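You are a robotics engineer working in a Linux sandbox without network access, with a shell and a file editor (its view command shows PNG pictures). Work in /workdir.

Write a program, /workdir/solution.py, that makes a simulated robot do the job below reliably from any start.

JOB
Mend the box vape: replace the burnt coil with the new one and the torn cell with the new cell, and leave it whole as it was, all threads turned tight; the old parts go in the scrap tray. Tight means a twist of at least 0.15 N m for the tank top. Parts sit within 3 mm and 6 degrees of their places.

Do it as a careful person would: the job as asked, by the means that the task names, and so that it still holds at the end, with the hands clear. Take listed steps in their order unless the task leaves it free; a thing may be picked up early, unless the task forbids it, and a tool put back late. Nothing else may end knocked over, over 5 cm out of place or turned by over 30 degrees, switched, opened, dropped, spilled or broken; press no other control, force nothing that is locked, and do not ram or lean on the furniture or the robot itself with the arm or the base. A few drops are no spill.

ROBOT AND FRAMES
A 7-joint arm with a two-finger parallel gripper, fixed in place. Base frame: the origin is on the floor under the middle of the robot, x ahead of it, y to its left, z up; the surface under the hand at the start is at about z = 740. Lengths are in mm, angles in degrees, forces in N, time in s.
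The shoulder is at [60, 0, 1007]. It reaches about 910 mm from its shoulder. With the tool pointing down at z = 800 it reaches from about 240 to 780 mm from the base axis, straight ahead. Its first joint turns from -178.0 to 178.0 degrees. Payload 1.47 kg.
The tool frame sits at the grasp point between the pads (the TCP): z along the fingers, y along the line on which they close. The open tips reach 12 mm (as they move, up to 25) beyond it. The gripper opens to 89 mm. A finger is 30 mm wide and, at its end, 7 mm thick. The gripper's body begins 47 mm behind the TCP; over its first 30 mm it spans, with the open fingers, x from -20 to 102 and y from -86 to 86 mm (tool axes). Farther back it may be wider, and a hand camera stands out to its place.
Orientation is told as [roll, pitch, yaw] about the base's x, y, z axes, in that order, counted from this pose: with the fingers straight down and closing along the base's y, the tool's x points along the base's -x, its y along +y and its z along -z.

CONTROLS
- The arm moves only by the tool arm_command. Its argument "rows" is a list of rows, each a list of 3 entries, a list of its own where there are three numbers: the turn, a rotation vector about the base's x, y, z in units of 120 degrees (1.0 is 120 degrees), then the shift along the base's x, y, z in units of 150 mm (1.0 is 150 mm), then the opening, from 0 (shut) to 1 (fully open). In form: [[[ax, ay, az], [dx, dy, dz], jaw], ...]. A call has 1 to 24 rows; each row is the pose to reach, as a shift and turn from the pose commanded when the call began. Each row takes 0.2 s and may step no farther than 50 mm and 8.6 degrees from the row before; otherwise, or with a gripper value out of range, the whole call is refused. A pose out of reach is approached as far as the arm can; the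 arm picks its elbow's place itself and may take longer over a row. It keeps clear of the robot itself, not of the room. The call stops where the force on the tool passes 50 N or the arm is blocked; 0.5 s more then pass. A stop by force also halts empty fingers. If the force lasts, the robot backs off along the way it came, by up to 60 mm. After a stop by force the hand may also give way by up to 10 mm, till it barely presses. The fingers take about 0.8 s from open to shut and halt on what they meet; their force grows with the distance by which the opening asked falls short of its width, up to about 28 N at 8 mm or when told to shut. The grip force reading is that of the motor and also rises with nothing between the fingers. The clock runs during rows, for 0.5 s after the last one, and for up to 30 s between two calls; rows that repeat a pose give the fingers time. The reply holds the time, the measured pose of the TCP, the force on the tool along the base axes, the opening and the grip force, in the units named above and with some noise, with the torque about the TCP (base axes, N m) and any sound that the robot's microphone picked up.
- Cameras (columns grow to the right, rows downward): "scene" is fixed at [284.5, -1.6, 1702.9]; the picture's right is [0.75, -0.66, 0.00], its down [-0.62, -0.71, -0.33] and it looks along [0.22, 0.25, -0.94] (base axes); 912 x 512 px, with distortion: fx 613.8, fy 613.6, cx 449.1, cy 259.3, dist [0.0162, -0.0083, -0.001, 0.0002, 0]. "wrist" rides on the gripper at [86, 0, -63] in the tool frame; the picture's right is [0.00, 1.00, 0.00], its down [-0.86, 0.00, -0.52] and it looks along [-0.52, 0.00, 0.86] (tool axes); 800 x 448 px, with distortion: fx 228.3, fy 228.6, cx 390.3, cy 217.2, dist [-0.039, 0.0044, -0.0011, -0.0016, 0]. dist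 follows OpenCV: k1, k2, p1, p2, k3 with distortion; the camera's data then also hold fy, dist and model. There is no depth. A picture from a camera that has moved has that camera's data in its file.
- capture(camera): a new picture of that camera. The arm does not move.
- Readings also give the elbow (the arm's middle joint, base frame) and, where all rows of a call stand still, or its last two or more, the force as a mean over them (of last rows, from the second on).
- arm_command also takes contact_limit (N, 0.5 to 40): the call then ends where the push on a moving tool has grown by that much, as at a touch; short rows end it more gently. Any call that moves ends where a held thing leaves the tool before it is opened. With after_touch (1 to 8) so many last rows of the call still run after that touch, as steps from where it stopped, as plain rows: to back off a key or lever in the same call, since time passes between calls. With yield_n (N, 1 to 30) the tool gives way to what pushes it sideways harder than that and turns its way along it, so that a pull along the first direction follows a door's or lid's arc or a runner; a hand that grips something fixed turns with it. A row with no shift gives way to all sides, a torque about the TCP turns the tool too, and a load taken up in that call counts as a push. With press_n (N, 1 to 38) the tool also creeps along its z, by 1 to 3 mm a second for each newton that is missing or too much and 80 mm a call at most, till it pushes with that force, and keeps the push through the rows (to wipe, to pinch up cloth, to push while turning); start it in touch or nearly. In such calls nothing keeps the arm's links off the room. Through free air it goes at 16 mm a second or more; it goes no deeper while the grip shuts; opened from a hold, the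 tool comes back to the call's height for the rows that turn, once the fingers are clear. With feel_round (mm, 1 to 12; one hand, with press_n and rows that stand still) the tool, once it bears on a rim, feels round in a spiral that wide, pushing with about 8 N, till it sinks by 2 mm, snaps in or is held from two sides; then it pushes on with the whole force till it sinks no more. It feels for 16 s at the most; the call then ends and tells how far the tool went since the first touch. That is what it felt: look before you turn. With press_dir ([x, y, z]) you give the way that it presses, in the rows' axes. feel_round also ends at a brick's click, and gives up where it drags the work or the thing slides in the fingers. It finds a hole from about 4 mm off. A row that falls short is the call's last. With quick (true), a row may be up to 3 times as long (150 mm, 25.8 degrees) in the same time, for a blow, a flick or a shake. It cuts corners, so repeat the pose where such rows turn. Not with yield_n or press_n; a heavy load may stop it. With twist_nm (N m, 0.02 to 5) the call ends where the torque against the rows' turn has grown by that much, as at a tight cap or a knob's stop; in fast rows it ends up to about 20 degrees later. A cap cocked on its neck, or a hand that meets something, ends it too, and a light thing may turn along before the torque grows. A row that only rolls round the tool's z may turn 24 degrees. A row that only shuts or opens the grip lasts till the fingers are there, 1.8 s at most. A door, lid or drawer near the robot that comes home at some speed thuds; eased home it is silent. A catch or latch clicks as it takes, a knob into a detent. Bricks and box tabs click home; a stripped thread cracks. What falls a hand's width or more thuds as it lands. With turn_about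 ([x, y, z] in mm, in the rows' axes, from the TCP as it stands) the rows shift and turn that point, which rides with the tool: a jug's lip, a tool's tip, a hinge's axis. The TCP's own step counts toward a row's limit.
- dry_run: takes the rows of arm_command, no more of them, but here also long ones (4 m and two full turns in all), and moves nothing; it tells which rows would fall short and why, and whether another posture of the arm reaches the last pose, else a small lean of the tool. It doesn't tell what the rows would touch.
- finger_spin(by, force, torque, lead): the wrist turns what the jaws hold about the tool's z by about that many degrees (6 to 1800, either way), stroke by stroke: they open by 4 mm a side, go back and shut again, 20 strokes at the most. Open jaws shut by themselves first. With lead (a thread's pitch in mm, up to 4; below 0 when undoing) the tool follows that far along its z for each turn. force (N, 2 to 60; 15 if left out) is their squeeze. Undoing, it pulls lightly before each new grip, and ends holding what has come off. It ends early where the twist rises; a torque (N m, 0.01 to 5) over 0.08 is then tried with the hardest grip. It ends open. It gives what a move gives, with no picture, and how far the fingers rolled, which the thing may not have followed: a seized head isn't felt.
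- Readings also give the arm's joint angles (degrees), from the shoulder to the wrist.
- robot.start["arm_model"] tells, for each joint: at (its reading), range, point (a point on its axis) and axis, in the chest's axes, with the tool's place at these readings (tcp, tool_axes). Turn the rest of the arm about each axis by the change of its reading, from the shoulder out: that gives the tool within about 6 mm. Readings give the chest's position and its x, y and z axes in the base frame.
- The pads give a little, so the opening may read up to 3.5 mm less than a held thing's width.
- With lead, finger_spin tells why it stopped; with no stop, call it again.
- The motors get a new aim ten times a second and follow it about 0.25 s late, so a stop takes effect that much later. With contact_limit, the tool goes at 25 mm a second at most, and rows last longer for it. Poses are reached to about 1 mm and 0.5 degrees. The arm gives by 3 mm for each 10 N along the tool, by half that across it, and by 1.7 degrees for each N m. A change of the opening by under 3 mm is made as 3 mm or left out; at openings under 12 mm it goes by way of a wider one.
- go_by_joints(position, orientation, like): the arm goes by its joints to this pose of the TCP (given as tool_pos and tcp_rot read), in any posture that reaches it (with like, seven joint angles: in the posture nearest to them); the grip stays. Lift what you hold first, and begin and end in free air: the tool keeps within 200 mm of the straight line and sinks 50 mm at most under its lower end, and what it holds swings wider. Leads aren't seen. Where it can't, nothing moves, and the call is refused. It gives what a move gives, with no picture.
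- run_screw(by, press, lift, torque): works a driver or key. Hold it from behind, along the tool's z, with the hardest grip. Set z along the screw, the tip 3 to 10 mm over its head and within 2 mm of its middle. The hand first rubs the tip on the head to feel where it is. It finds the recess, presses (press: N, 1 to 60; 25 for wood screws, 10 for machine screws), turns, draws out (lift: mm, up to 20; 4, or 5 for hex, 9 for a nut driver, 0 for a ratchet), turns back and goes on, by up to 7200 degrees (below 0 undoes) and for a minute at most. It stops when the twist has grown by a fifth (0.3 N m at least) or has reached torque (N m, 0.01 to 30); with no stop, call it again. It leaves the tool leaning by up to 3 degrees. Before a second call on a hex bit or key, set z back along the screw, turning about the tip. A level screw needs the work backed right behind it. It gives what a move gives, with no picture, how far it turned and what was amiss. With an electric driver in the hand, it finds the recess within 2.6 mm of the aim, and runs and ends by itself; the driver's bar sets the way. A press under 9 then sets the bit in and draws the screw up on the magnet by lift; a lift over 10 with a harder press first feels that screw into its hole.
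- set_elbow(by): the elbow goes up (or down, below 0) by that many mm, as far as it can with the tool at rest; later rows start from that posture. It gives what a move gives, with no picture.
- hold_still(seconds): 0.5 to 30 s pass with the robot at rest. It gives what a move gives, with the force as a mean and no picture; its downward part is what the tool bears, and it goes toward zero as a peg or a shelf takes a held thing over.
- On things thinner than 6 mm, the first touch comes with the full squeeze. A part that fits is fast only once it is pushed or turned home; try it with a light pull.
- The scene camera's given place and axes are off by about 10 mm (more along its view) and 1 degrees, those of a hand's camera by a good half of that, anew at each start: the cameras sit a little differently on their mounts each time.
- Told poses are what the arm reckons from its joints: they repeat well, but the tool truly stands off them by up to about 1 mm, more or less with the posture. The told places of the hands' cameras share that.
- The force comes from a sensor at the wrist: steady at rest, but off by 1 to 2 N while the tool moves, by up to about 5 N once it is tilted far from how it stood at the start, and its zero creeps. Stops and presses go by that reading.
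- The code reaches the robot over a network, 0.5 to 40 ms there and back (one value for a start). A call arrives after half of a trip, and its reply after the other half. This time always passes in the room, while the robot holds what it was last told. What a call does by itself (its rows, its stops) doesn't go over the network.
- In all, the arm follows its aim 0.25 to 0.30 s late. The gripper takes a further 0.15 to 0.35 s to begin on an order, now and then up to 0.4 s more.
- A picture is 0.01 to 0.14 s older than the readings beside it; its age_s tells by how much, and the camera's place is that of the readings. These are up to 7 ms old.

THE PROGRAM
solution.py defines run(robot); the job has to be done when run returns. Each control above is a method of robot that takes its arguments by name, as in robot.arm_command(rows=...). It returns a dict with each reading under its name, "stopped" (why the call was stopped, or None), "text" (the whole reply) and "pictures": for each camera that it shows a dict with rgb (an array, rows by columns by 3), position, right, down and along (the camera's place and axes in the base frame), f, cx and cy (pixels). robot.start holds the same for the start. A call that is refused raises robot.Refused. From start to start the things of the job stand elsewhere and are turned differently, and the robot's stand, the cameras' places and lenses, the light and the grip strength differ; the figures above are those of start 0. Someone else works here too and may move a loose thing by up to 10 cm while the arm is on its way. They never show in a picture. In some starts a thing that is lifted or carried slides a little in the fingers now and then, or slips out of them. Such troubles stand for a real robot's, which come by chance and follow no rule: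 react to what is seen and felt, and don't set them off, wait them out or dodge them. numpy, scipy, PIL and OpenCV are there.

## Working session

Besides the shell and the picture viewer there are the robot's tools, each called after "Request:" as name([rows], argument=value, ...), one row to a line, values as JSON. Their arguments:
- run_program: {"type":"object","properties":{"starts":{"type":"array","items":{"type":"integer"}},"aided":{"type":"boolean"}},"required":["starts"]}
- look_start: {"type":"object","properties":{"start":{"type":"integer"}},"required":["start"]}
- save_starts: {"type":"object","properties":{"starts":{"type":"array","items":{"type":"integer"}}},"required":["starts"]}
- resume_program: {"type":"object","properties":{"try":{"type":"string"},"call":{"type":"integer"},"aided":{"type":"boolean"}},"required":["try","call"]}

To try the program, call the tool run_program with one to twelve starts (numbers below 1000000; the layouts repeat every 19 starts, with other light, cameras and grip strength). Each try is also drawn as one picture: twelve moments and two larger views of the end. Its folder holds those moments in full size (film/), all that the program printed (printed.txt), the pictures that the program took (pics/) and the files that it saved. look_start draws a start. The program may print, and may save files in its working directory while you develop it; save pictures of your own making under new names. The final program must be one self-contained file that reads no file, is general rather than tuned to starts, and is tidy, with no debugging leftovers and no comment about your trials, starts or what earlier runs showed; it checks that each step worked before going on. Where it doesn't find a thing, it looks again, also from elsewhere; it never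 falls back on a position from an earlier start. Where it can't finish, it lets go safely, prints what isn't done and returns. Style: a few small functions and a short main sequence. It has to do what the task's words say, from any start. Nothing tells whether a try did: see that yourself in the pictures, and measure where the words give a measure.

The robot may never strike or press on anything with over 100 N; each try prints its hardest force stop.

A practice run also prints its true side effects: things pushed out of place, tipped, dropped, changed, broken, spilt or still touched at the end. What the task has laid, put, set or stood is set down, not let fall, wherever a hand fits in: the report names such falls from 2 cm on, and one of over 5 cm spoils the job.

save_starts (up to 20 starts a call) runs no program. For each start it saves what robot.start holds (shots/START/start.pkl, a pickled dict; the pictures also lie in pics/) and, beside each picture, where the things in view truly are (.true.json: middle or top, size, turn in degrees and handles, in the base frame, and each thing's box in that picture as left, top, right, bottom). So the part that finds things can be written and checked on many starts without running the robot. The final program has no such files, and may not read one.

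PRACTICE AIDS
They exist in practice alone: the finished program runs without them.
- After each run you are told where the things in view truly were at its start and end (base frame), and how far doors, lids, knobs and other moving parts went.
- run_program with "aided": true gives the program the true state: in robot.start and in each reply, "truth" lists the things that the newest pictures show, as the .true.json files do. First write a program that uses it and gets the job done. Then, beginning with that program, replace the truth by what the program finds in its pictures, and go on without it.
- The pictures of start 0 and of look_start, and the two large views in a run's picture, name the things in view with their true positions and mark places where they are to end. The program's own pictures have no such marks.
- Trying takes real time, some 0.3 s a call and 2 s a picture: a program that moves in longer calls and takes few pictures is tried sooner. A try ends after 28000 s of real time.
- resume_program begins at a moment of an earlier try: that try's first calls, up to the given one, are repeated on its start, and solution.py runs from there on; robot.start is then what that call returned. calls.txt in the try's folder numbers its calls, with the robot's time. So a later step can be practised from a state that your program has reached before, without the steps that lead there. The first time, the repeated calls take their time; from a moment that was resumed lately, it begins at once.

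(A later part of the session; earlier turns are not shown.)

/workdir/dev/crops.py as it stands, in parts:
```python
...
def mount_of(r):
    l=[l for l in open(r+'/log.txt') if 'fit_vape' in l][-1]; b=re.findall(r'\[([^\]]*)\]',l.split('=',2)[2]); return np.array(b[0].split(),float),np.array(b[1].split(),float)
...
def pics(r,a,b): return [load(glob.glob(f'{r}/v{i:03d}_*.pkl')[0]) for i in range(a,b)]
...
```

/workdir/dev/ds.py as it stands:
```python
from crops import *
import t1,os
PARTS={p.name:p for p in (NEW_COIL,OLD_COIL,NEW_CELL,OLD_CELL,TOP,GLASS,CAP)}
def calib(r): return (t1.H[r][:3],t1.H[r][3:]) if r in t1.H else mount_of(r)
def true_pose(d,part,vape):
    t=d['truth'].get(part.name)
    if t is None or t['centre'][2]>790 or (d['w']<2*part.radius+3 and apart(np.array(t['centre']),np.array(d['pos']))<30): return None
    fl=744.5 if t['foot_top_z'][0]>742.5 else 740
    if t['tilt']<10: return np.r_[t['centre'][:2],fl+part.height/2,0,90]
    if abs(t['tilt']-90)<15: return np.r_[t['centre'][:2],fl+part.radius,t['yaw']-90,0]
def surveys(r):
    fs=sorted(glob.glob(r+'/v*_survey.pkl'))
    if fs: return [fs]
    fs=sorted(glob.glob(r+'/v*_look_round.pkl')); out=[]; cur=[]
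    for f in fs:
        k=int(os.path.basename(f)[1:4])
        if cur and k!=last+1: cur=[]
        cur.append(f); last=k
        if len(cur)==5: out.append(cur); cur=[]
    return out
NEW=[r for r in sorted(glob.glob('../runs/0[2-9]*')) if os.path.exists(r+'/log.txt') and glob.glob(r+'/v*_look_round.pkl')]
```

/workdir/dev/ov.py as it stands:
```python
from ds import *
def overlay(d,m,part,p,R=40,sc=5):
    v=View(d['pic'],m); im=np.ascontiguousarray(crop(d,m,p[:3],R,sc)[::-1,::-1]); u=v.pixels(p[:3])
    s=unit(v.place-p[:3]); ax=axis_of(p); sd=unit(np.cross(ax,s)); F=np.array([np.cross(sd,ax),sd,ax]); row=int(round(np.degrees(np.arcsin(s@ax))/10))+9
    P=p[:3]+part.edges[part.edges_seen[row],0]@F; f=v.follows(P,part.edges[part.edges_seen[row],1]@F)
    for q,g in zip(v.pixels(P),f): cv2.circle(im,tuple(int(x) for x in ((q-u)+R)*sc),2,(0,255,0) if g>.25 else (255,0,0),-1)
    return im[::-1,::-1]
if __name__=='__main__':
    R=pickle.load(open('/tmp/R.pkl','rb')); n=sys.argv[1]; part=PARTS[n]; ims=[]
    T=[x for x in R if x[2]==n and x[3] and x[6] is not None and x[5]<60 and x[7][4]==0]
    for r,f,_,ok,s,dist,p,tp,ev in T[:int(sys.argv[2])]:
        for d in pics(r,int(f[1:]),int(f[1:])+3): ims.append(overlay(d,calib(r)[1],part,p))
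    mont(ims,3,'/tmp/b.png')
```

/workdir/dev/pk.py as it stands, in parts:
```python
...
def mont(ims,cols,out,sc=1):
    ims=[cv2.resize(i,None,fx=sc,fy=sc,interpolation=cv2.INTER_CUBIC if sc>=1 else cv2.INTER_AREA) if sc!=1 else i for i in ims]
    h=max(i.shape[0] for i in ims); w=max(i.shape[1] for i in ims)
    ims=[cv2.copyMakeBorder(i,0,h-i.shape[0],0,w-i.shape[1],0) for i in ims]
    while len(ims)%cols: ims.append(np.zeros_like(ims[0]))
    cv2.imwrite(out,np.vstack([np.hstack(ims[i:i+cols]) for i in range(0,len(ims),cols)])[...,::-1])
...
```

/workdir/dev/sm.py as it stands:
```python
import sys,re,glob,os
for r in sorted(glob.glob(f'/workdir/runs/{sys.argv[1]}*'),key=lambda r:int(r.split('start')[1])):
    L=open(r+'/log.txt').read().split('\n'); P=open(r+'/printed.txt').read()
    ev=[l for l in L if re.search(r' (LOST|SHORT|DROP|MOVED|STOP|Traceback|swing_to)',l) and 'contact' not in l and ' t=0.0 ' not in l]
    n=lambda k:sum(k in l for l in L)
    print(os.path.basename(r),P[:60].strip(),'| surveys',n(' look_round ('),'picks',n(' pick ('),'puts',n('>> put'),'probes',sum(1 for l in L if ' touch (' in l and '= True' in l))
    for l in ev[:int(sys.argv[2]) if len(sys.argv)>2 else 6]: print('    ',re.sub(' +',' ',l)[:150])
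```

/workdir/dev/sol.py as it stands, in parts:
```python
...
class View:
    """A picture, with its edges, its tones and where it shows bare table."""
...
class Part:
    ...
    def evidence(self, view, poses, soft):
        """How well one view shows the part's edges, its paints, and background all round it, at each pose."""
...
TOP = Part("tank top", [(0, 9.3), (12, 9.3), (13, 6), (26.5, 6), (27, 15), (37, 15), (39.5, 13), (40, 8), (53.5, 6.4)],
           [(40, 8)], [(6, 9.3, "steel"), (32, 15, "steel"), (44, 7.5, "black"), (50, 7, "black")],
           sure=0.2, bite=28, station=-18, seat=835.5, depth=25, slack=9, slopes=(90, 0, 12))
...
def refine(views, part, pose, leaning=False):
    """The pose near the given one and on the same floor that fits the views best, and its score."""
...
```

```bash
cd /workdir/dev; python sm.py 037 10 | cut -c1-170
```

```text
037_start0 Stopped: the arm did not get where it was sent. Not done: un | surveys 18 picks 4 puts 1 probes 2
     #60 t=96.2 v12 DROP ('tank top', 'put') [529. 189. 896. -0. 0. 345.]
     #80 t=136.2 v18 MOVED tank top [514.0, 147.0, 754.0] -> [525.0, 154.0, 753.0] tilt 78 yaw -11.0 -22.0 w 31.6 tcp [489.1 150. 770.4]
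     #81 t=137.7 v18 MOVED tank top [525.0, 154.0, 753.0] -> [517.0, 165.0, 754.0] tilt 83 yaw -22.0 -42.0 w 67.2 tcp [489.7 149.3 769.2]
     #210 t=374.4 v78 >> swing_to ( [436.8 243.4 0. ] 320.00)
     #241 t=436.4 v89 SHORT time: 436.4 | tool_pos: [713.7, 450.8, 850.2] | tcp_rot: [-0.1, 18.3, -159.2] | ft_force: [-0.2, -0.3, 0.4] | moment: [0.03, -0
     #241 t=436.4 v89 >> swing_to ( [422.7 267. 0. ] 180.68)
     #242 t=437.3 v89 SHORT time: 437.3 | tool_pos: [711.6, 450.7, 869.2] | tcp_rot: [-0.1, 18.5, -159.3] | ft_force: [-0.1, -0.3, 0.6] | moment: [0.04, -0
     #248 t=450.3 v89 SHORT time: 450.3 | tool_pos: [729.0, 459.1, 850.8] | tcp_rot: [0.3, 22.4, -146.4] | ft_force: [-0.3, 0.0, 0.6] | moment: [-0.01, -0.
     #248 t=450.3 v89 >> swing_to ( [423.1 266.4 0. ] 320.00)
     #249 t=451.4 v89 SHORT time: 451.4 | tool_pos: [727.1, 457.7, 888.9] | tcp_rot: [0.3, 22.7, -146.4] | ft_force: [-0.7, -0.3, 0.0] | moment: [0.05, -0.
037_start1 Stopped: the arm did not get where it was sent. Not done: fi | surveys 12 picks 5 puts 5 probes 8
     #60 t=92.6 v12 DROP ('tank top', 'put') [593. 72. 843. 0. -0. 330.]
     #128 t=209.5 v28 DROP ('burnt coil', 'put') [669. 22. 889. 0. 0. 90.]
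     #130 t=212.2 v28 MOVED burnt coil [552.0, 23.0, 747.0] -> [530.0, 12.0, 747.0] tilt 90 yaw 27.0 -153.0 w 0.0 tcp [644.1 3.7 904.2]
     #142 t=232.1 v33 >> swing_to ( [499.9 -9.2 -0. ] 320.00)
     #246 t=414.4 v56 >> swing_to ( [499.5 21.5 0. ] 40.00)
     #268 t=455.1 v62 STOP stopped in row 10: the held thing left the tool; the commanded pose is now the measured one [633.2, 61.0, 900.7] [-0.3, -0.2, 0.
     #268 t=455.1 v62 LOST tank top [589.0, 42.0, 754.0] tilt 78 tcp [633.2 61. 900.7]
     #281 t=480.1 v67 >> swing_to ( [498.5 38.1 0. ] 187.89)
     #289 t=496.2 v68 >> swing_to ( [498.4 40.3 0. ] 180.74)
     #292 t=503.9 v68 >> swing_to ( [498.4 40.5 0. ] 180.74)
037_start2 The vape is mended and the old parts are in the scrap tray. | surveys 20 picks 9 puts 7 probes 21
     #106 t=170.9 v22 DROP ('burnt coil', 'put') [568. 80. 846. 0. 0. 96.]
     #141 t=233.5 v30 MOVED burnt coil [609.0, 86.0, 747.0] -> [609.0, 86.0, 828.0] tilt 90 yaw -87.0 -85.0 w 24.0 tcp [609.5 83.3 847.1]
     #142 t=235.6 v30 MOVED burnt coil [609.0, 86.0, 828.0] -> [550.0, 14.0, 771.0] tilt 90 yaw -85.0 -81.0 w 24.0 tcp [551. 11.4 790.3]
     #143 t=238.4 v30 MOVED burnt coil [550.0, 14.0, 771.0] -> [551.0, 14.0, 750.0] tilt 90 yaw -81.0 -81.0 w 24.0 tcp [552. 11.3 769.9]
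     #234 t=379.2 v53 DROP ('tank glass', 'seat') [500. 131. 847. -0. 0. 85.]
037_start3 Stopped: the arm did not get where it was sent. Not done: un | surveys 4 picks 1 puts 1 probes 0
     #61 t=97.2 v12 DROP ('tank top', 'put') [ 562. -208. 857. -0. -0. 146.]
     #63 t=99.3 v12 MOVED tank top [570.0, -179.0, 759.0] -> [571.0, -190.0, 754.0] tilt 78 yaw 174.0 -163.0 w 0.0 tcp [ 587.8 -225.2 871.9]
     #76 t=125.5 v17 >> swing_to ( [ 474.4 -157.9 -0. ] 197.47)
     #96 t=169.3 v23 >> swing_to ( [ 473.8 -159.6 -0. ] 196.95)
     #104 t=186.8 v24 >> swing_to ( [ 474.1 -158.8 -0. ] 191.98)
     #107 t=195.1 v24 >> swing_to ( [ 474.2 -158.5 -0. ] 191.98)
     #110 t=203.5 v24 >> swing_to ( [ 474.4 -158.1 -0. ] 191.98)
037_start4 Stopped: the tank top is out of reach. Not done: unscrew the | surveys 18 picks 0 puts 1 probes 0
     #60 t=97.6 v12 DROP ('tank top', 'put') [578. 140. 897. -0. -0. 339.]
     #62 t=100.4 v12 MOVED tank top [369.0, 106.0, 755.0] -> [339.0, -201.0, 755.0] tilt 90 yaw -98.0 -95.0 w 0.0 tcp [590.7 113.2 912.3]
     #63 t=101.6 v12 MOVED tank top [339.0, -201.0, 755.0] -> [326.0, -360.0, 755.0] tilt 90 yaw -95.0 -95.0 w 0.0 tcp [580.8 90.3 929.3]
     #64 t=103.6 v12 MOVED tank top [326.0, -360.0, 755.0] -> [317.0, -460.0, 755.0] tilt 90 yaw -95.0 -95.0 w 88.4 tcp [580.8 90.3 929.2]
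     #126 t=210.5 v43 >> swing_to ( [437.3 242.4 0. ] 252.87)
     #175 t=299.7 v66 >> swing_to ( [458.4 199.6 0. ] 40.00)
037_start5 Stopped: the arm did not get where it was sent. Not done: un | surveys 3 picks 1 puts 3 probes 1
     #60 t=97.4 v12 DROP ('tank top', 'put') [550. 190. 838. 0. 0. 341.]
     #83 t=137.6 v18 >> swing_to ( [485.9 117.8 0. ] 180.00)
     #86 t=146.0 v18 >> swing_to ( [485.8 118.1 0. ] 180.00)
     #89 t=155.1 v18 >> swing_to ( [485.8 118.2 0. ] 180.00)
     #92 t=164.9 v18 >> swing_to ( [486. 117.5 0. ] 180.00)
     #95 t=173.9 v18 >> swing_to ( [486. 117.4 0. ] 180.00)
     #98 t=183.0 v18 >> swing_to ( [486.1 117.1 0. ] 180.00)
037_start6 The vape is mended and the old parts are in the scrap tray. | surveys 23 picks 12 puts 8 probes 41
     #60 t=97.7 v12 DROP ('tank top', 'put') [526. 90. 897. 0. -0. 336.]
     #62 t=100.4 v12 MOVED tank top [451.0, 142.0, 754.0] -> [447.0, 151.0, 753.0] tilt 79 yaw -60.0 -61.0 w 0.0 tcp [541.9 63.8 911.8]
     #91 t=155.8 v23 MOVED tank top [447.0, 151.0, 753.0] -> [446.0, 151.0, 797.0] tilt 80 yaw -61.0 -61.0 w 56.0 tcp [445.5 134.4 813.1]
     #92 t=160.6 v23 MOVED tank top [446.0, 151.0, 797.0] -> [465.0, 65.0, 774.0] tilt 80 yaw -61.0 156.0 w 56.0 tcp [455.8 78.8 789.9]
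     #93 t=163.2 v23 MOVED tank top [465.0, 65.0, 774.0] -> [465.0, 65.0, 753.0] tilt 80 yaw 156.0 156.0 w 56.0 tcp [455.9 78.1 769.4]
     #314 t=551.8 v77 MOVED tank top [463.0, 157.0, 754.0] -> [466.0, 145.0, 753.0] tilt 80 yaw 158.0 173.0 w 33.9 tcp [452.9 177.4 771.9]
     #362 t=641.7 v89 DROP ('tank top', 'seat') [503. 71. 852. 0. 0. 225.]
     #375 t=662.9 v93 >> swing_to ( [492.1 88.3 0. ] 40.00)
037_start7 The vape is mended and the old parts are in the scrap tray. | surveys 16 picks 6 puts 6 probes 16
     #83 t=144.8 v17 DROP ('tank glass', 'put') [605. 33. 888. 0. -0. 105.]
     #361 t=613.8 v65 >> swing_to ( [493.3 81.6 0. ] 40.00)
037_start8 The vape is mended and the old parts are in the scrap tray. | surveys 22 picks 12 puts 8 probes 21
     #354 t=582.9 v66 DROP ('new cell', 'seat') [484. 378. 899. 0. 0. 222.]
     #386 t=645.9 v74 MOVED new cell [454.0, 365.0, 749.0] -> [454.0, 364.0, 830.0] tilt 90 yaw 116.0 115.0 w 64.7 tcp [453.1 366.6 849.9]
     #387 t=648.4 v74 MOVED new cell [454.0, 364.0, 830.0] -> [471.0, 286.0, 769.0] tilt 90 yaw 115.0 -84.0 w 64.7 tcp [472.1 282.5 789.6]
     #388 t=651.0 v74 MOVED new cell [471.0, 286.0, 769.0] -> [472.0, 286.0, 749.0] tilt 90 yaw -84.0 -86.0 w 64.7 tcp [472.7 282.8 769.2]
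     #389 t=652.4 v74 MOVED new cell [472.0, 286.0, 749.0] -> [471.0, 276.0, 749.0] tilt 90 yaw -86.0 -88.0 w 78.9 tcp [471.7 282.7 769.2]
     #406 t=689.8 v79 MOVED new cell [471.0, 276.0, 749.0] -> [401.0, 273.0, 749.0] tilt 90 yaw -88.0 100.0 w 32.5 tcp [460.2 276.7 795.7]
     #503 t=866.5 v104 DROP ('cell cap', 'seat') [424. 429. 885. -0. -0. 301.]
037_start9 Stopped: the cell cap could not be brought to its place. Not | surveys 24 picks 15 puts 12 probes 21
     #146 t=258.1 v33 >> swing_to ( [415.1 278.8 0. ] 320.00)
     #350 t=592.6 v61 STOP stopped in row 7: the held thing left the tool; the commanded pose is now the measured one [620.1, 256.9, 899.4] [-0.4, -0.5, -0
     #350 t=592.6 v61 LOST torn cell [619.0, 257.0, 803.0] tilt 0 tcp [620.1 256.9 899.4]
     #446 t=770.3 v83 DROP ('cell cap', 'seat') [556. 230. 854. 0. 0. 233.]
     #502 t=876.6 v97 MOVED cell cap [493.0, 152.0, 754.0] -> [494.0, 153.0, 770.0] tilt 90 yaw 167.0 169.0 w 20.9 tcp [504.9 150.2 781.8]
     #503 t=880.0 v97 MOVED cell cap [494.0, 153.0, 770.0] -> [457.0, 184.0, 782.0] tilt 90 yaw 169.0 -103.0 w 20.9 tcp [458.4 191.2 796.3]
     #504 t=883.1 v97 MOVED cell cap [457.0, 184.0, 782.0] -> [430.0, 216.0, 773.0] tilt 90 yaw -103.0 -53.0 w 20.9 tcp [432.6 212.8 788. ]
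     #505 t=885.6 v97 MOVED cell cap [430.0, 216.0, 773.0] -> [430.0, 216.0, 754.0] tilt 90 yaw -53.0 -53.0 w 20.9 tcp [432.1 212.8 769.1]
     #516 t=903.7 v100 >> swing_to ( [442.4 232.9 0. ] 107.12)
     #556 t=974.5 v111 MOVED cell cap [430.0, 216.0, 754.0] -> [429.0, 217.0, 770.0] tilt 90 yaw -53.0 -54.0 w 20.9 tcp [435.2 208.3 786.3]
037_start10 Stopped: the tank top could not be brought to its place. Not | surveys 26 picks 12 puts 4 probes 8
     #203 t=346.2 v45 DROP ('tank top', 'seat') [617. 181. 865. -0. 0. 226.]
     #205 t=348.8 v45 MOVED tank top [576.0, 92.0, 754.0] -> [471.0, 89.0, 754.0] tilt 78 yaw -156.0 -104.0 w 0.0 tcp [608.8 151.5 879.5]
     #206 t=352.8 v45 MOVED tank top [471.0, 89.0, 754.0] -> [460.0, 114.0, 754.0] tilt 78 yaw -104.0 -68.0 w 0.0 tcp [599.2 127.4 930.3]
     #330 t=574.4 v102 MOVED tank top [460.0, 114.0, 754.0] -> [460.0, 114.0, 811.0] tilt 79 yaw -68.0 -69.0 w 55.9 tcp [457.4 93.7 826.7]
     #331 t=578.3 v102 MOVED tank top [460.0, 114.0, 811.0] -> [489.0, 121.0, 813.0] tilt 79 yaw -69.0 48.0 w 55.9 tcp [508.6 127.8 828.2]
     #332 t=582.2 v102 MOVED tank top [489.0, 121.0, 813.0] -> [574.0, 147.0, 773.0] tilt 79 yaw 48.0 164.0 w 55.9 tcp [559. 160.9 789.2]
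     #333 t=584.8 v102 MOVED tank top [574.0, 147.0, 773.0] -> [574.0, 147.0, 754.0] tilt 79 yaw 164.0 164.0 w 55.9 tcp [559.6 161.4 769.2]
     #481 t=813.6 v150 MOVED tank top [574.0, 147.0, 754.0] -> [583.0, 143.0, 755.0] tilt 90 yaw 164.0 143.0 w 44.0 tcp [584.4 175.3 792.9]
037_start11 Stopped: the tank top could not be brought to its place. Not | surveys 28 picks 16 puts 7 probes 10
     #60 t=96.0 v12 DROP ('tank top', 'put') [580. 316. 897. 0. -0. 354.]
     #62 t=98.5 v12 MOVED tank top [369.0, 252.0, 754.0] -> [471.0, 172.0, 754.0] tilt 78 yaw -136.0 -133.0 w 0.0 tcp [563.6 340.8 911.7]
     #63 t=99.7 v12 MOVED new coil [496.0, 170.0, 752.0] -> [504.0, 173.0, 752.0] tilt 0 yaw -166.0 -168.0 w 0.0 tcp [563.5 315.3 929.4]
     #202 t=355.1 v68 MOVED tank top [471.0, 172.0, 754.0] -> [472.0, 173.0, 793.0] tilt 78 yaw -133.0 -134.0 w 56.0 tcp [471.7 159.9 809. ]
     #203 t=357.6 v68 MOVED tank top [472.0, 173.0, 793.0] -> [506.0, 265.0, 773.0] tilt 79 yaw -134.0 -128.0 w 56.0 tcp [507.6 251.4 789.3]
     #204 t=360.4 v68 MOVED tank top [506.0, 265.0, 773.0] -> [506.0, 265.0, 753.0] tilt 78 yaw -128.0 -128.0 w 56.0 tcp [507.5 251.4 769.9]
     #227 t=401.1 v73 DROP ('tank glass', 'put') [538. 344. 846. 0. 0. 80.]
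     #289 t=513.2 v89 >> swing_to ( [479.1 143.2 0. ] 320.00)
     #370 t=662.7 v107 MOVED tank top [506.0, 265.0, 753.0] -> [503.0, 260.0, 770.0] tilt 78 yaw -128.0 -127.0 w 55.7 tcp [505.5 252.4 782.7]
     #371 t=664.9 v107 MOVED tank top [503.0, 260.0, 770.0] -> [490.0, 343.0, 773.0] tilt 78 yaw -127.0 -109.0 w 55.7 tcp [494.7 336.7 785.4]
```

```bash
cd /workdir/dev && for s in 0 3 5; do echo == $s; sed -n '/DROP/,$p' ../runs/037_start$s/log.txt | grep -v "look_round\|END" | sed 's/  */ /g' | cut -c1-420 | head -40; done
```

```text
== 0
#60 t=96.2 v12 DROP ('tank top', 'put') [529. 189. 896. -0. 0. 345.]
#61 t=97.4 v12 heard: thud
#73 t=113.9 v17 search (() tank top [227]) = ([511.5 141.1 754.7 247.7 12. ] 0.27) err [-2.5 -5.9 0.7] tilt 78
#73 t=113.9 v17 choose ( [42] [42]) = (585.72 [501.9 117.6 770.1 0. 39. 247.7]) 
#73 t=113.9 v17 choose ( [42] [42]) = (413.22 [490.4 149.7 770.1 0. 39. 157.7]) 
#76 t=125.5 v17 touch ( 810.33) = False [491.3 149.3 810.5] +0.2
#77 t=125.5 v18 refine (() tank top [511.5 141.1 754.7 247.7 12. ]) = ([511.6 140.7 754.7 247.2 12. ] 0.25) err [-2.4 -6.3 0.7] tilt 78
#79 t=130.4 v18 touch ( 770.07) = False [489.6 149.7 769.4] +-0.7
#80 t=136.2 v18 MOVED tank top [514.0, 147.0, 754.0] -> [525.0, 154.0, 753.0] tilt 78 yaw -11.0 -22.0 w 31.6 tcp [489.1 150. 770.4]
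#81 t=137.7 v18 MOVED tank top [525.0, 154.0, 753.0] -> [517.0, 165.0, 754.0] tilt 83 yaw -22.0 -42.0 w 67.2 tcp [489.7 149.3 769.2]
#81 t=137.7 v18 seize ( tank top [511.6 140.7 754.7 247.7 12. ]) = False w 67.2 
#82 t=139.5 v18 pick ( tank top) = False 
#94 t=158.6 v23 search (() tank top [231]) = ([492.6 154.9 766.8 0. 90. ] 0.16) err [-24.4 -14.1 12.8] tilt 78
#94 t=158.6 v23 refine (() tank top [492.6 154.9 766.8 0. 90. ]) = ([495.1 162.2 768.3 -1.3 107.1] 0.20) err [-21.9 -6.8 14.3] tilt 78
#94 t=158.6 v23 choose ( [42] [42]) = (363.04 [481.8 162.5 770.4 0. 30. 178.7]) 
#94 t=158.6 v23 choose ( [42] [42]) = (1365.45 [494.6 139.5 770.1 0. 39. 268.7]) 
#98 t=170.3 v23 touch ( 834.90) = False [482.3 162.4 834.5] +-0.4
#99 t=170.3 v24 refine (() tank top [495.1 162.2 768.3 -1.3 107.1]) = ([500.6 164.7 768.3 -13.5 107.1] 0.11) err [-16.4 -4.3 14.3] tilt 78
#99 t=170.3 v24 pick ( tank top) = False 
#111 t=189.7 v29 search (() tank top [200]) = ([513.1 163.8 755. 195.7 0. ] 0.14) err [-3.9 -5.2 1. ] tilt 78
#111 t=189.7 v29 refine (() tank top [513.1 163.8 755. 195.7 0. ]) = ([510.1 170.2 757.6 213.2 -19.7] 0.15) err [-6.9 1.2 3.6] tilt 78
#111 t=189.7 v29 search (() tank top [2431]) = ([569.1 114.5 766.8 0. 90. ] 0.14) err [ 52.1 -54.5 12.8] tilt 78
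#121 t=208.2 v34 search (() tank top [129]) = ([577.6 55.5 755. 183.4 0. ] 0.12) err [ 60.6 -113.5 1. ] tilt 78
#121 t=208.2 v34 refine (() tank top [577.6 55.5 755. 183.4 0. ]) = ([580.4 59.2 763.2 168.3 35.8] 0.15) err [ 63.4 -109.8 9.2] tilt 78
#121 t=208.2 v34 search (() tank top [2691]) = ([702.8 414.2 755. 76.5 0. ] 0.24) err [185.8 245.2 1. ] tilt 78
#131 t=228.2 v39 search (() tank top [59]) = ([728. 454.2 766.8 0. 90. ] 0.10) err [211. 285.2 12.8] tilt 78
#131 t=228.2 v39 search (() tank top [1110]) = ([937.4 588. 755. 37.8 0. ] 0.16) err [420.4 419. 1. ] tilt 78
#141 t=244.5 v44 search (() tank top [281]) = ([599.5 371.2 766.8 0. 90. ] 0.04) err [ 82.5 202.2 12.8] tilt 78
#141 t=244.5 v44 search (() tank top [1101]) = ([489.6 308.5 766.8 0. 90. ] 0.18) err [-27.4 139.5 12.8] tilt 78
#151 t=261.6 v49 search (() tank top [227]) = ([481.8 297.7 766.8 0. 90. ] 0.07) err [-35.2 128.7 12.8] tilt 78
#151 t=261.6 v49 search (() tank top [1415]) = ([502.1 -7.6 755. 272.5 0. ] 0.13) err [ -14.9 -176.6 1. ] tilt 78
#161 t=281.0 v54 search (() tank top [187]) = ([502.8 -37.3 758.7 88.6 12. ] 0.04) err [ -14.2 -206.3 4.7] tilt 78
#161 t=281.0 v54 search (() tank top [2189]) = ([507.9 334.1 759. 98. 0. ] 0.28) err [ -9.1 165.1 5. ] tilt 78
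#171 t=301.1 v59 search (() tank top [47]) = ([365.5 290.5 766.8 0. 90. ] 0.02) err [-151.5 121.5 12.8] tilt 78
#171 t=301.1 v59 search (() tank top [1237]) = ([616. 381.3 755. 28.3 0. ] 0.19) err [ 99. 212.3 1. ] tilt 78
#181 t=319.1 v64 search (() tank top [105]) = ([591.5 355.6 766.8 0. 90. ] 0.04) err [ 74.5 186.6 12.8] tilt 78
#181 t=319.1 v64 search (() tank top [1205]) = ([511.3 185.7 754.7 32.2 12. ] 0.14) err [-5.7 16.7 0.7] tilt 78
#191 t=336.7 v69 search (() tank top [119]) = ([517.2 178.6 766.8 0. 90. ] 0.13) err [ 0.2 9.6 12.8] tilt 78
#191 t=336.7 v69 refine (() tank top [517.2 178.6 766.8 0. 90. ]) = ([516.2 182.4 767.6 6.3 84.1] 0.15) err [-0.8 13.4 13.6] tilt 78
#191 t=336.7 v69 search (() tank top [1581]) = ([731.8 466.9 755. 47.2 0. ] 0.32) err [214.8 297.9 1. ] tilt 78
== 3
#61 t=97.2 v12 DROP ('tank top', 'put') [ 562. -208. 857. -0. -0. 146.]
#63 t=99.3 v12 MOVED tank top [570.0, -179.0, 759.0] -> [571.0, -190.0, 754.0] tilt 78 yaw 174.0 -163.0 w 0.0 tcp [ 587.8 -225.2 871.9]
#74 t=117.3 v17 search (() tank top [242]) = ([ 567.1 -183.3 755. 89.1 0. ] 0.21) err [-3.9 6.7 1. ] tilt 78
#74 t=117.3 v17 choose ( [42] [42]) = (1997.15 [ 566.8 -200.9 770.4 0. 30. 269.1]) 
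#74 t=117.3 v17 choose ( [42] [42]) = (528.21 [ 551.4 -183.1 770.1 0. 39. 179.1]) 
#76 t=125.5 v17 >> swing_to ( [ 474.4 -157.9 -0. ] 197.47)
#80 t=139.6 v17 touch ( 808.87) = False [ 551.7 -183.4 808.4] +-0.5
#81 t=139.6 v18 refine (() tank top [ 567.1 -183.3 755. 89.1 0. ]) = ([ 564.5 -184.7 755. 91.9 0. ] 0.14) err [-6.5 5.3 1. ] tilt 78
#81 t=139.6 v18 refine (() tank top [ 567.1 -183.3 755. 269.1 0. ]) = ([ 562.1 -186.1 755. 331.8 0. ] 0.05) err [-8.9 3.9 1. ] tilt 78
#81 t=139.6 v18 pick ( tank top) = False 
#93 t=159.0 v23 search (() tank top [213]) = ([ 566. -183.5 754.7 90.1 12. ] 0.18) err [-5. 6.5 0.7] tilt 78
#93 t=159.0 v23 refine (() tank top [ 566. -183.5 754.7 90.1 12. ]) = ([ 566. -183.4 757.4 88.4 -17.8] 0.21) err [-5. 6.6 3.4] tilt 78
#93 t=159.0 v23 choose ( [42] [42]) = (1740.53 [ 566.3 -172.8 769.7 0. -19. 268.4]) 
#93 t=159.0 v23 choose ( [42] [42]) = (653.25 [ 543.3 -182.8 770.1 0. 39. 178.4]) 
#96 t=169.3 v23 >> swing_to ( [ 473.8 -159.6 -0. ] 196.95)
#100 t=181.4 v23 touch ( 813.29) = False [ 543.4 -183.3 812.7] +-0.6
#101 t=181.4 v24 refine (() tank top [ 566. -183.4 757.4 88.4 -17.8]) = ([ 563.9 -183.4 757.4 83.5 -17.8] 0.21) err [-7.1 6.6 3.4] tilt 78
#101 t=181.4 v24 choose ( [42] [42]) = (1653.25 [ 561.9 -201. 770.4 0. 30. 263.5]) 
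#101 t=181.4 v24 choose ( [42] [42]) = (645.47 [ 541.4 -180.8 770.1 0. 39. 173.5]) 
#104 t=186.8 v24 >> swing_to ( [ 474.1 -158.8 -0. ] 191.98)
#107 t=195.1 v24 >> swing_to ( [ 474.2 -158.5 -0. ] 191.98)
#110 t=203.5 v24 >> swing_to ( [ 474.4 -158.1 -0. ] 191.98)
#113 t=208.7 v24 LAST time: 208.7 | tool_pos: [474.4, -158.0, 1060.5] | tcp_rot: [0.2, 0.0, 173.4] | ft_force: [0.0, 0.1, 0.1] | mean force: [0.04, 0.07, 0.03] | moment: [-0.03, 0.0, 0.0] | grip_width: 67.5 | grip_force: 0.0 | joint angles: [-21.1, -7.1, 0.3, 109.4, -0.2, 77.6, -14.2] | elbow: [74.8, -5.0, 1304.0] | joints allow a turn about the tool's z of: [190.0, -160.0] | chest position: [0.1, 0.0, 1007.0] | ches
== 5
#60 t=97.4 v12 DROP ('tank top', 'put') [550. 190. 838. 0. 0. 341.]
#74 t=116.3 v17 search (() tank top [136]) = ([559.5 180.6 766.8 0. 90. ] 0.47) err [-0.5 0.6 6.8] tilt 0
#74 t=116.3 v17 choose ( [651] [651]) = (269.86 [539.3 177.8 785.2 0. 30. 187.9]) 
#77 t=125.9 v17 touch ( 832.65) = False [539.8 177.9 832.3] +-0.4
#78 t=125.9 v18 refine (() tank top [559.5 180.6 766.8 0. 90. ]) = ([560.9 180.3 766.8 0. 90. ] 0.43) err [0.9 0.3 6.8] tilt 0
#80 t=131.4 v18 touch ( 785.15) = False [540.1 177.4 785.2] +0.0
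#81 t=132.9 v18 held off tank top [ 4.7 0.1 32. ]
#81 t=132.9 v18 seize ( tank top [560.9 180.3 766.8 0. 90. ]) = True w 30.0 [ 8.9 -0. 26.6]
#81 t=132.9 v18 pick ( tank top) = True 
#81 t=132.9 v18 >> put ( tank top)
#81 t=132.9 v18 choose ( [2250] [2250]) = (146.18 [497.3 120.6 785.3 0. 30.1 193.6]) 
#83 t=137.6 v18 >> swing_to ( [485.9 117.8 0. ] 180.00)
#86 t=146.0 v18 >> swing_to ( [485.8 118.1 0. ] 180.00)
#89 t=155.1 v18 >> swing_to ( [485.8 118.2 0. ] 180.00)
#91 t=160.4 v18 >> put ( tank top)
#91 t=160.4 v18 choose ( [2250] [2250]) = (134.06 [497.3 120.6 785.3 0. 30.1 193.6]) 
#92 t=164.9 v18 >> swing_to ( [486. 117.5 0. ] 180.00)
#95 t=173.9 v18 >> swing_to ( [486. 117.4 0. ] 180.00)
#98 t=183.0 v18 >> swing_to ( [486.1 117.1 0. ] 180.00)
#106 t=213.5 v18 touch ( 765.00) = True [486.2 117.3 793.5] +28.5
#108 t=218.2 v18 LAST time: 218.2 | tool_pos: [485.9, 116.9, 930.1] | tcp_rot: [-0.3, 0.0, -166.6] | ft_force: [0.3, 0.0, -0.2] | moment: [0.0, 0.06, -0.01] | grip_width: 44.0 | grip_force: 0.1 | joint angles: [13.7, -2.9, 1.5, 126.5, 0.4, 56.4, 1.5] | elbow: [96.2, 10.1, 1301.9] | joints allow a turn about the tool's z of: [170.0, -170.0] | chest position: [-0.1, -0.0, 1007.0] | chest axes: [[1.0, 0.0, 0.0], [0.0, 1
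```

```bash
cd /workdir/dev && f(){ echo == $1; sed -n "/$2/,\$p" ../runs/037_start$1/log.txt | grep -v "look_round\|END\|= False \[\|LAST" | sed 's/  */ /g; s/(() /(/' | cut -c1-150 | head -${3:-60}; }; f 9 "DROP ('cell cap" 75; f 10 DROP 50
```

```text
== 9
#446 t=770.3 v83 DROP ('cell cap', 'seat') [556. 230. 854. 0. 0. 233.]
#447 t=771.4 v83 heard: thud
#459 t=790.5 v88 search (cell cap [115]) = ([525.8 219.7 754. 222.1 0. ] 0.54) err [ 0.8 -0.3 0. ] tilt 90
#459 t=790.5 v88 choose ( [42] [42]) = (363.08 [512.5 207.7 770.4 0. 30. 222.1]) 
#459 t=790.5 v88 choose ( [42] [42]) = (357.58 [521.5 224.5 769.2 0. 15. 132.1]) 
#463 t=800.5 v89 refine (cell cap [525.8 219.7 754. 222.1 0. ]) = ([526.4 220.4 754. 234.5 0. ] 0.41) err [1.4 0.4 0. ] tilt 90
#463 t=800.5 v89 refine (cell cap [525.8 219.7 754. 402.1 0. ]) = ([525.6 219. 754. 406.1 0. ] 0.41) err [ 0.6 -1. 0. ] tilt 90
#463 t=800.5 v89 choose ( [42] [42]) = (171.88 [518.4 209.3 769.7 0. -19. 54.5]) 
#463 t=800.5 v89 choose ( [42] [42]) = (338.62 [526.4 220.4 766.2 0. 0. 144.5]) 
#468 t=811.2 v90 refine (cell cap [526.4 220.4 754. 234.5 0. ]) = ([525.7 219.4 754. 224.3 0. ] 0.43) err [ 0.7 -0.6 0. ] tilt 90
#468 t=811.2 v90 refine (cell cap [526.4 220.4 754. 414.5 0. ]) = ([521.7 215.5 754. 409.1 0. ] 0.34) err [-3.3 -4.5 0. ] tilt 90
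#468 t=811.2 v90 choose ( [42] [42]) = (352.49 [517.1 211.1 769.2 0. 15. 224.3]) 
#468 t=811.2 v90 choose ( [42] [42]) = (357.99 [521.2 224. 769.2 0. 15. 134.3]) 
#474 t=824.7 v91 refine (cell cap [525.7 219.4 754. 224.3 0. ]) = ([526.1 219.7 754. 224.8 0. ] 0.53) err [ 1.1 -0.3 0. ] tilt 90
#474 t=824.7 v91 refine (cell cap [525.7 219.4 754. 404.3 0. ]) = ([526.7 220.5 754. 401.1 0. ] 0.44) err [1.7 0.5 0. ] tilt 90
#477 t=830.7 v91 held off cell cap [ 7.9 -0.3 17.5]
#477 t=830.7 v91 seize ( cell cap [526.1 219.7 754. 224.3 0. ]) = True w 27.2 [ 7.8 -0. 17.5]
#477 t=830.7 v91 pick ( cell cap) = True 
#477 t=830.7 v91 >> seat ( cell cap)
#477 t=830.7 v91 >> put ( cell cap)
#477 t=830.7 v91 choose ( [2250] [2250]) = (209.08 [490.9 141.1 768.9 0. 14.8 257.2]) 
#480 t=837.0 v91 touch ( 760.90) = True [491.5 140.2 768.7] +7.8
#494 t=857.7 v96 search (cell cap [99]) = ([493.2 152.5 754. 258.8 0. ] 0.62) err [0.2 0.5 0. ] tilt 90
#494 t=857.7 v96 choose ( [42] [42]) = (281.28 [490.5 139.1 769.7 0. -19. 78.8]) 
#494 t=857.7 v96 choose ( [42] [42]) = (229.78 [502. 150.7 766.2 0. 0. 168.8]) 
#498 t=869.3 v97 refine (cell cap [493.2 152.5 754. 258.8 0. ]) = ([495.5 152.1 754. 255.3 0. ] 0.39) err [2.5 0.1 0. ] tilt 90
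#498 t=869.3 v97 refine (cell cap [493.2 152.5 754. 438.8 0. ]) = ([493.7 151.5 754. 442.2 0. ] 0.39) err [ 0.7 -0.5 0. ] tilt 90
#501 t=875.1 v97 seize ( cell cap [495.5 152.1 754. 258.8 0. ]) = True w 20.9 [-8.8 0. 12.2]
#501 t=875.1 v97 pick ( cell cap) = True 
#501 t=875.1 v97 >> seat ( cell cap)
#501 t=875.1 v97 >> put ( cell cap)
#501 t=875.1 v97 choose ( [2250] [2250]) = (260.63 [432.5 212.7 768.1 0. 55.4 306.8]) 
#502 t=876.6 v97 MOVED cell cap [493.0, 152.0, 754.0] -> [494.0, 153.0, 770.0] tilt 90 yaw 167.0 169.0 w 20.9 tcp [504.9 150.2 781.8]
#503 t=880.0 v97 MOVED cell cap [494.0, 153.0, 770.0] -> [457.0, 184.0, 782.0] tilt 90 yaw 169.0 -103.0 w 20.9 tcp [458.4 191.2 796.3]
#504 t=883.1 v97 MOVED cell cap [457.0, 184.0, 782.0] -> [430.0, 216.0, 773.0] tilt 90 yaw -103.0 -53.0 w 20.9 tcp [432.6 212.8 788. ]
#505 t=885.6 v97 MOVED cell cap [430.0, 216.0, 773.0] -> [430.0, 216.0, 754.0] tilt 90 yaw -53.0 -53.0 w 20.9 tcp [432.1 212.8 769.1]
#505 t=885.6 v97 touch ( 760.05) = True [432.1 212.8 769.1] +9.0
#516 t=903.7 v100 >> swing_to ( [442.4 232.9 0. ] 107.12)
#522 t=913.1 v102 search (cell cap [86]) = ([429.1 217.3 754. 35.5 0. ] 0.51) err [0.1 0.3 0. ] tilt 90
#522 t=913.1 v102 choose ( [42] [42]) = (287.63 [440.2 225.2 769.7 0. -19. 215.5]) 
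#522 t=913.1 v102 choose ( [42] [42]) = (243.13 [437.9 205. 769.2 0. -15. 125.5]) 
#526 t=923.2 v103 refine (cell cap [429.1 217.3 754. 35.5 0. ]) = ([431.5 213.5 754. 40.5 0. ] 0.42) err [ 2.5 -3.5 0. ] tilt 90
#526 t=923.2 v103 refine (cell cap [429.1 217.3 754. 215.5 0. ]) = ([431. 213.9 754. 218.4 0. ] 0.40) err [ 2. -3.1 0. ] tilt 90
#526 t=923.2 v103 choose ( [42] [42]) = (284.76 [441.9 222.4 769.7 0. -19. 220.5]) 
#526 t=923.2 v103 choose ( [42] [42]) = (240.26 [441.4 202. 769.2 0. -15. 130.5]) 
#531 t=931.2 v104 refine (cell cap [431.5 213.5 754. 40.5 0. ]) = ([430.9 213.4 754. 45.2 0. ] 0.40) err [ 1.9 -3.6 0. ] tilt 90
#531 t=931.2 v104 refine (cell cap [431.5 213.5 754. 220.5 0. ]) = ([432.4 212.9 754. 215.4 0. ] 0.42) err [ 3.4 -4.1 0. ] tilt 90
#531 t=931.2 v104 choose ( [42] [42]) = (284.73 [440.5 223.1 769.7 0. -19. 225.2]) 
#531 t=931.2 v104 choose ( [42] [42]) = (240.23 [441.7 202.7 769.2 0. -15. 135.2]) 
#536 t=939.4 v105 refine (cell cap [430.9 213.4 754. 45.2 0. ]) = ([429.7 211.1 754. 57.5 0. ] 0.34) err [ 0.7 -5.9 0. ] tilt 90
#536 t=939.4 v105 refine (cell cap [430.9 213.4 754. 225.2 0. ]) = ([431.6 213.7 754. 218.6 0. ] 0.49) err [ 2.6 -3.3 0. ] tilt 90
#536 t=939.4 v105 pick ( cell cap) = False 
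#548 t=957.0 v110 search (cell cap [84]) = ([428.9 217.3 754. 36. 0. ] 0.52) err [-0.1 0.3 0. ] tilt 90
#548 t=957.0 v110 choose ( [42] [42]) = (286.71 [440. 225.3 769.7 0. -19. 216. ]) 
#548 t=957.0 v110 choose ( [42] [42]) = (236.12 [436.3 207.1 770.4 0. 30. 306. ]) 
#552 t=966.8 v111 refine (cell cap [428.9 217.3 754. 36. 0. ]) = ([428. 218.7 754. 37.3 0. ] 0.39) err [-1. 1.7 0. ] tilt 90
#552 t=966.8 v111 refine (cell cap [428.9 217.3 754. 216. 0. ]) = ([429. 217.4 754. 214.4 0. ] 0.41) err [-0. 0.4 0. ] tilt 90
#555 t=972.9 v111 seize ( cell cap [428. 218.7 754. 36. 0. ]) = True w 20.9 [ 2.7 0. 20.5]
#555 t=972.9 v111 pick ( cell cap) = True 
#555 t=972.9 v111 >> seat ( cell cap)
#555 t=972.9 v111 >> put ( cell cap)
#555 t=972.9 v111 choose ( [2250] [2250]) = (224.98 [473.6 134.9 766.7 0. 54.7 257.7]) 
#556 t=974.5 v111 MOVED cell cap [430.0, 216.0, 754.0] -> [429.0, 217.0, 770.0] tilt 90 yaw -53.0 -54.0 w 20.9 tcp [435.2 208.3 786.3]
#557 t=977.9 v111 MOVED cell cap [429.0, 217.0, 770.0] -> [477.0, 151.0, 776.0] tilt 90 yaw -54.0 -102.0 w 20.9 tcp [473.3 134.5 786.7]
#558 t=980.5 v111 MOVED cell cap [477.0, 151.0, 776.0] -> [477.0, 151.0, 756.0] tilt 90 yaw -102.0 -102.0 w 20.9 tcp [473.4 135. 766.9]
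#558 t=980.5 v111 touch ( 758.69) = True [473.4 135. 766.9] +8.2
#572 t=1002.4 v116 search (cell cap [96]) = ([476.8 153.9 754. -10.8 0. ] 0.51) err [-0.2 -0.1 0. ] tilt 90
#572 t=1002.4 v116 choose ( [42] [42]) = (308.96 [490.2 151.3 769.7 0. -19. 169.2]) 
#572 t=1002.4 v116 choose ( [42] [42]) = (241.27 [473.9 139. 769.2 0. -15. 79.2]) 
#576 t=1011.9 v117 refine (cell cap [476.8 153.9 754. -10.8 0. ]) = ([475.4 149.5 754. -8.3 0. ] 0.32) err [-1.6 -4.5 0. ] tilt 90
#576 t=1011.9 v117 refine (cell cap [476.8 153.9 754. 169.2 0. ]) = ([475.9 150.5 754. 183.7 0. ] 0.34) err [-1.1 -3.5 0. ] tilt 90
#579 t=1017.9 v117 seize ( cell cap [475.4 149.5 754. -10.8 0. ]) = True w 20.9 [-10.6 0. 18.1]
#579 t=1017.9 v117 pick ( cell cap) = True 
#579 t=1017.9 v117 >> seat ( cell cap)
#579 t=1017.9 v117 >> put ( cell cap)
== 10
#203 t=346.2 v45 DROP ('tank top', 'seat') [617. 181. 865. -0. 0. 226.]
#205 t=348.8 v45 MOVED tank top [576.0, 92.0, 754.0] -> [471.0, 89.0, 754.0] tilt 78 yaw -156.0 -104.0 w 0.0 tcp [608.8 151.5 879.5]
#206 t=352.8 v45 MOVED tank top [471.0, 89.0, 754.0] -> [460.0, 114.0, 754.0] tilt 78 yaw -104.0 -68.0 w 0.0 tcp [599.2 127.4 930.3]
#216 t=366.2 v50 search (tank top [59]) = ([640.1 179.7 758.7 317.5 12. ] 0.04) err [180.1 65.7 4.7] tilt 78
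#216 t=366.2 v50 search (tank top [2321]) = ([909.2 349.3 755. 38.1 0. ] 0.29) err [449.2 235.3 1. ] tilt 78
#226 t=384.3 v55 search (tank top [54]) = ([917.8 347.6 755. 22. 0. ] 0.07) err [457.8 233.6 1. ] tilt 78
#226 t=384.3 v55 search (tank top [841]) = ([782.6 645.6 755. 80.6 0. ] 0.20) err [322.6 531.6 1. ] tilt 78
#236 t=401.7 v60 search (tank top [51]) = ([771.4 658. 755. 39.2 0. ] 0.03) err [311.4 544. 1. ] tilt 78
#236 t=401.7 v60 search (tank top [[ 953. 358.8 740. ]
 [1089. 622.8 740. ]
 [1093. 610.8 740. ]]) = ([950. 365.3 755. 0.4 0. ] 0.28) err [490. 251.3 1. ] tilt 78
#246 t=417.0 v65 search (tank top [50]) = ([669.8 400.1 766.8 0. 90. ] 0.06) err [209.8 286.1 12.8] tilt 78
#246 t=417.0 v65 search (tank top [1176]) = ([946.1 360.6 755. 7. 0. ] 0.30) err [486.1 246.6 1. ] tilt 78
#256 t=433.9 v70 search (tank top [36]) = ([941. 354. 755. 21.3 0. ] 0.05) err [481. 240. 1.] tilt 78
#256 t=433.9 v70 search (tank top [260]) = ([906.2 610.5 755. 55. 0. ] 0.16) err [446.2 496.5 1. ] tilt 78
#266 t=450.0 v75 search (tank top [69]) = ([920.5 578.4 755. 177.3 0. ] 0.07) err [460.5 464.4 1. ] tilt 78
#266 t=450.0 v75 search (tank top [7]) = ([869.8 652.1 755. 59.2 0. ] 0.12) err [409.8 538.1 1. ] tilt 78
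#276 t=465.8 v80 search (tank top [52]) = ([483.2 300. 755. 2.5 0. ] 0.02) err [ 23.2 186. 1. ] tilt 78
#276 t=465.8 v80 search (tank top [1630]) = ([596.4 -18.1 759. 273.3 0. ] 0.15) err [ 136.4 -132.1 5. ] tilt 78
#286 t=485.1 v85 search (tank top [216]) = ([605. 23.8 754.7 262.7 12. ] 0.04) err [145. -90.2 0.7] tilt 78
#286 t=485.1 v85 search (tank top [2748]) = ([535.2 299.8 755. 116.3 0. ] 0.22) err [ 75.2 185.8 1. ] tilt 78
#296 t=505.8 v90 search (tank top [403]) = ([526.8 297.5 755. 5.4 0. ] 0.03) err [ 66.8 183.5 1. ] tilt 78
#296 t=505.8 v90 search (tank top [1527]) = ([450.8 120.5 755. 43.2 0. ] 0.17) err [-9.2 6.5 1. ] tilt 78
#306 t=524.6 v95 search (tank top [74]) = ([438.3 106.3 766.8 0. 90. ] 0.22) err [-21.7 -7.7 12.8] tilt 78
#306 t=524.6 v95 choose ( [651] [651]) = (173.87 [438.3 106.3 793. 0. 0. 213.6]) 
#310 t=533.9 v96 refine (tank top [438.3 106.3 766.8 0. 90. ]) = ([445. 105.4 766.8 0. 90. ] 0.05) err [-15. -8.6 12.8] tilt 78
#310 t=533.9 v96 pick ( tank top) = False 
#322 t=552.4 v101 search (tank top [163]) = ([453.3 111.8 754.7 192.5 12. ] 0.27) err [-6.7 -2.2 0.7] tilt 78
#322 t=552.4 v101 choose ( [42] [42]) = (437.14 [453.8 111.9 767.8 0. -7. 192.5]) 
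#322 t=552.4 v101 choose ( [42] [42]) = (242.64 [456.6 97. 769.2 0. -15. 102.5]) 
#326 t=561.8 v102 refine (tank top [453.3 111.8 754.7 192.5 12. ]) = ([454.3 108.4 754.7 192.3 12. ] 0.25) err [-5.7 -5.6 0.7] tilt 78
#329 t=572.3 v102 seize ( tank top [454.3 108.4 754.7 192.5 12. ]) = True w 55.9 [-11.1 -0. 18. ]
#329 t=572.3 v102 pick ( tank top) = True 
#329 t=572.3 v102 >> seat ( tank top)
#329 t=572.3 v102 >> put ( tank top)
#329 t=572.3 v102 choose ( [2250] [2250]) = (176.16 [559.1 161.2 769.2 0. -14.9 335.1]) 
#330 t=574.4 v102 MOVED tank top [460.0, 114.0, 754.0] -> [460.0, 114.0, 811.0] tilt 79 yaw -68.0 -69.0 w 55.9 tcp [457.4 93.7 826.7]
#331 t=578.3 v102 MOVED tank top [460.0, 114.0, 811.0] -> [489.0, 121.0, 813.0] tilt 79 yaw -69.0 48.0 w 55.9 tcp [508.6 127.8 828.2]
#332 t=582.2 v102 MOVED tank top [489.0, 121.0, 813.0] -> [574.0, 147.0, 773.0] tilt 79 yaw 48.0 164.0 w 55.9 tcp [559. 160.9 789.2]
#333 t=584.8 v102 MOVED tank top [574.0, 147.0, 773.0] -> [574.0, 147.0, 754.0] tilt 79 yaw 164.0 164.0 w 55.9 tcp [559.6 161.4 769.2]
#333 t=584.8 v102 touch ( 761.21) = True [559.6 161.4 769.2] +8.0
#347 t=603.9 v107 search (tank top [136]) = ([579.7 167.8 766.8 0. 90. ] 0.24) err [ 2.7 21.8 12.8] tilt 78
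#347 t=603.9 v107 choose ( [651] [651]) = (280.25 [579.7 167.8 793. 0. 0. 56.1]) 
#351 t=611.0 v108 refine (tank top [579.7 167.8 766.8 0. 90. ]) = ([578. 171.1 766.8 0. 90. ] 0.05) err [ 1. 25.1 12.8] tilt 78
#351 t=611.0 v108 pick ( tank top) = False 
#363 t=627.3 v113 search (tank top [142]) = ([581.5 171.7 766.8 0. 90. ] 0.25) err [ 4.5 25.7 12.8] tilt 78
#363 t=627.3 v113 choose ( [651] [651]) = (283.67 [581.5 171.7 793. 0. 0. 266.5]) 
#367 t=636.2 v114 refine (tank top [581.5 171.7 766.8 0. 90. ]) = ([585.3 177.1 766.8 0. 90. ] 0.24) err [ 8.3 31.1 12.8] tilt 78
#367 t=636.2 v114 choose ( [651] [651]) = (337.99 [585.3 177.1 793. 0. 0. 226.8]) 
#372 t=643.0 v115 refine (tank top [585.3 177.1 766.8 0. 90. ]) = ([592.7 179.8 766.8 0. 90. ] 0.19) err [15.7 33.8 12.8] tilt 78
```

```bash
cd /workdir/dev && cat > t11.py <<'E'
from ov import *
def top_pose(d):
    t=d['truth']['tank top']; 
    c=np.array(t['centre'],float); sl=90-t['tilt']; 
    return c,sl,t
if __name__=='__main__':
    ims=[]
    for r,a,pose in (('037_start10',102,[579.7,152,754.7,74,12]),('037_start0',18,[511,166,754.7,204,12]),('037_start3',12,[570.4,-183.3,754.7,95,12]),('037_start10',96,[453.3,112,754.7,192.5,12])):
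        r='../runs/'+r; m=mount_of(r)[1]; ds=pics(r,a,a+5); V=[View(d['pic'],m) for d in ds]
        p,s=refine(V,TOP,np.array(pose,float)); print(p.round(1),s,ds[0]['truth']['tank top']['centre'])
        for d,v in zip(ds,V):
            print('   ',np.round(TOP.evidence(v,p[None],False),2).ravel())
            ims.append(overlay(d,m,TOP,p,40,4))
    mont(ims,5,'/tmp/b.png')
E
python t11.py
```

```text
[576.8 154.1 754.7  52.7  12. ] 0.24343576298186045 [577.0, 146.0, 754.0]
    [0.17 0.71 0.82]
    [0.14 0.58 0.85]
    [0.19 0.51 0.82]
    [0.14 0.63 0.86]
    [0.18 0.8  0.85]
[510.8 168.5 754.7 210.2  12. ] 0.13110030225283711 [517.0, 169.0, 754.0]
    [0.25 0.42 0.65]
    [0.16 0.51 0.71]
    [0.06 0.47 0.58]
    [0.05 0.49 0.63]
    [0.18 0.41 0.64]
[ 568.8 -183.   754.7   90.1   12. ] 0.1999659510381564 [571.0, -190.0, 754.0]
    [0.18 0.77 0.68]
    [0.18 0.6  0.79]
    [0.06 0.74 0.71]
    [0.06 0.34 0.73]
    [0.16 0.65 0.66]
[451.1 117.8 754.7 209.2  12. ] 0.22626628671219265 [460.0, 114.0, 754.0]
    [0.21 0.65 0.73]
    [0.05 0.6  0.8 ]
    [0.05 0.62 0.79]
    [0.17 0.63 0.77]
    [0.18 0.78 0.78]
```

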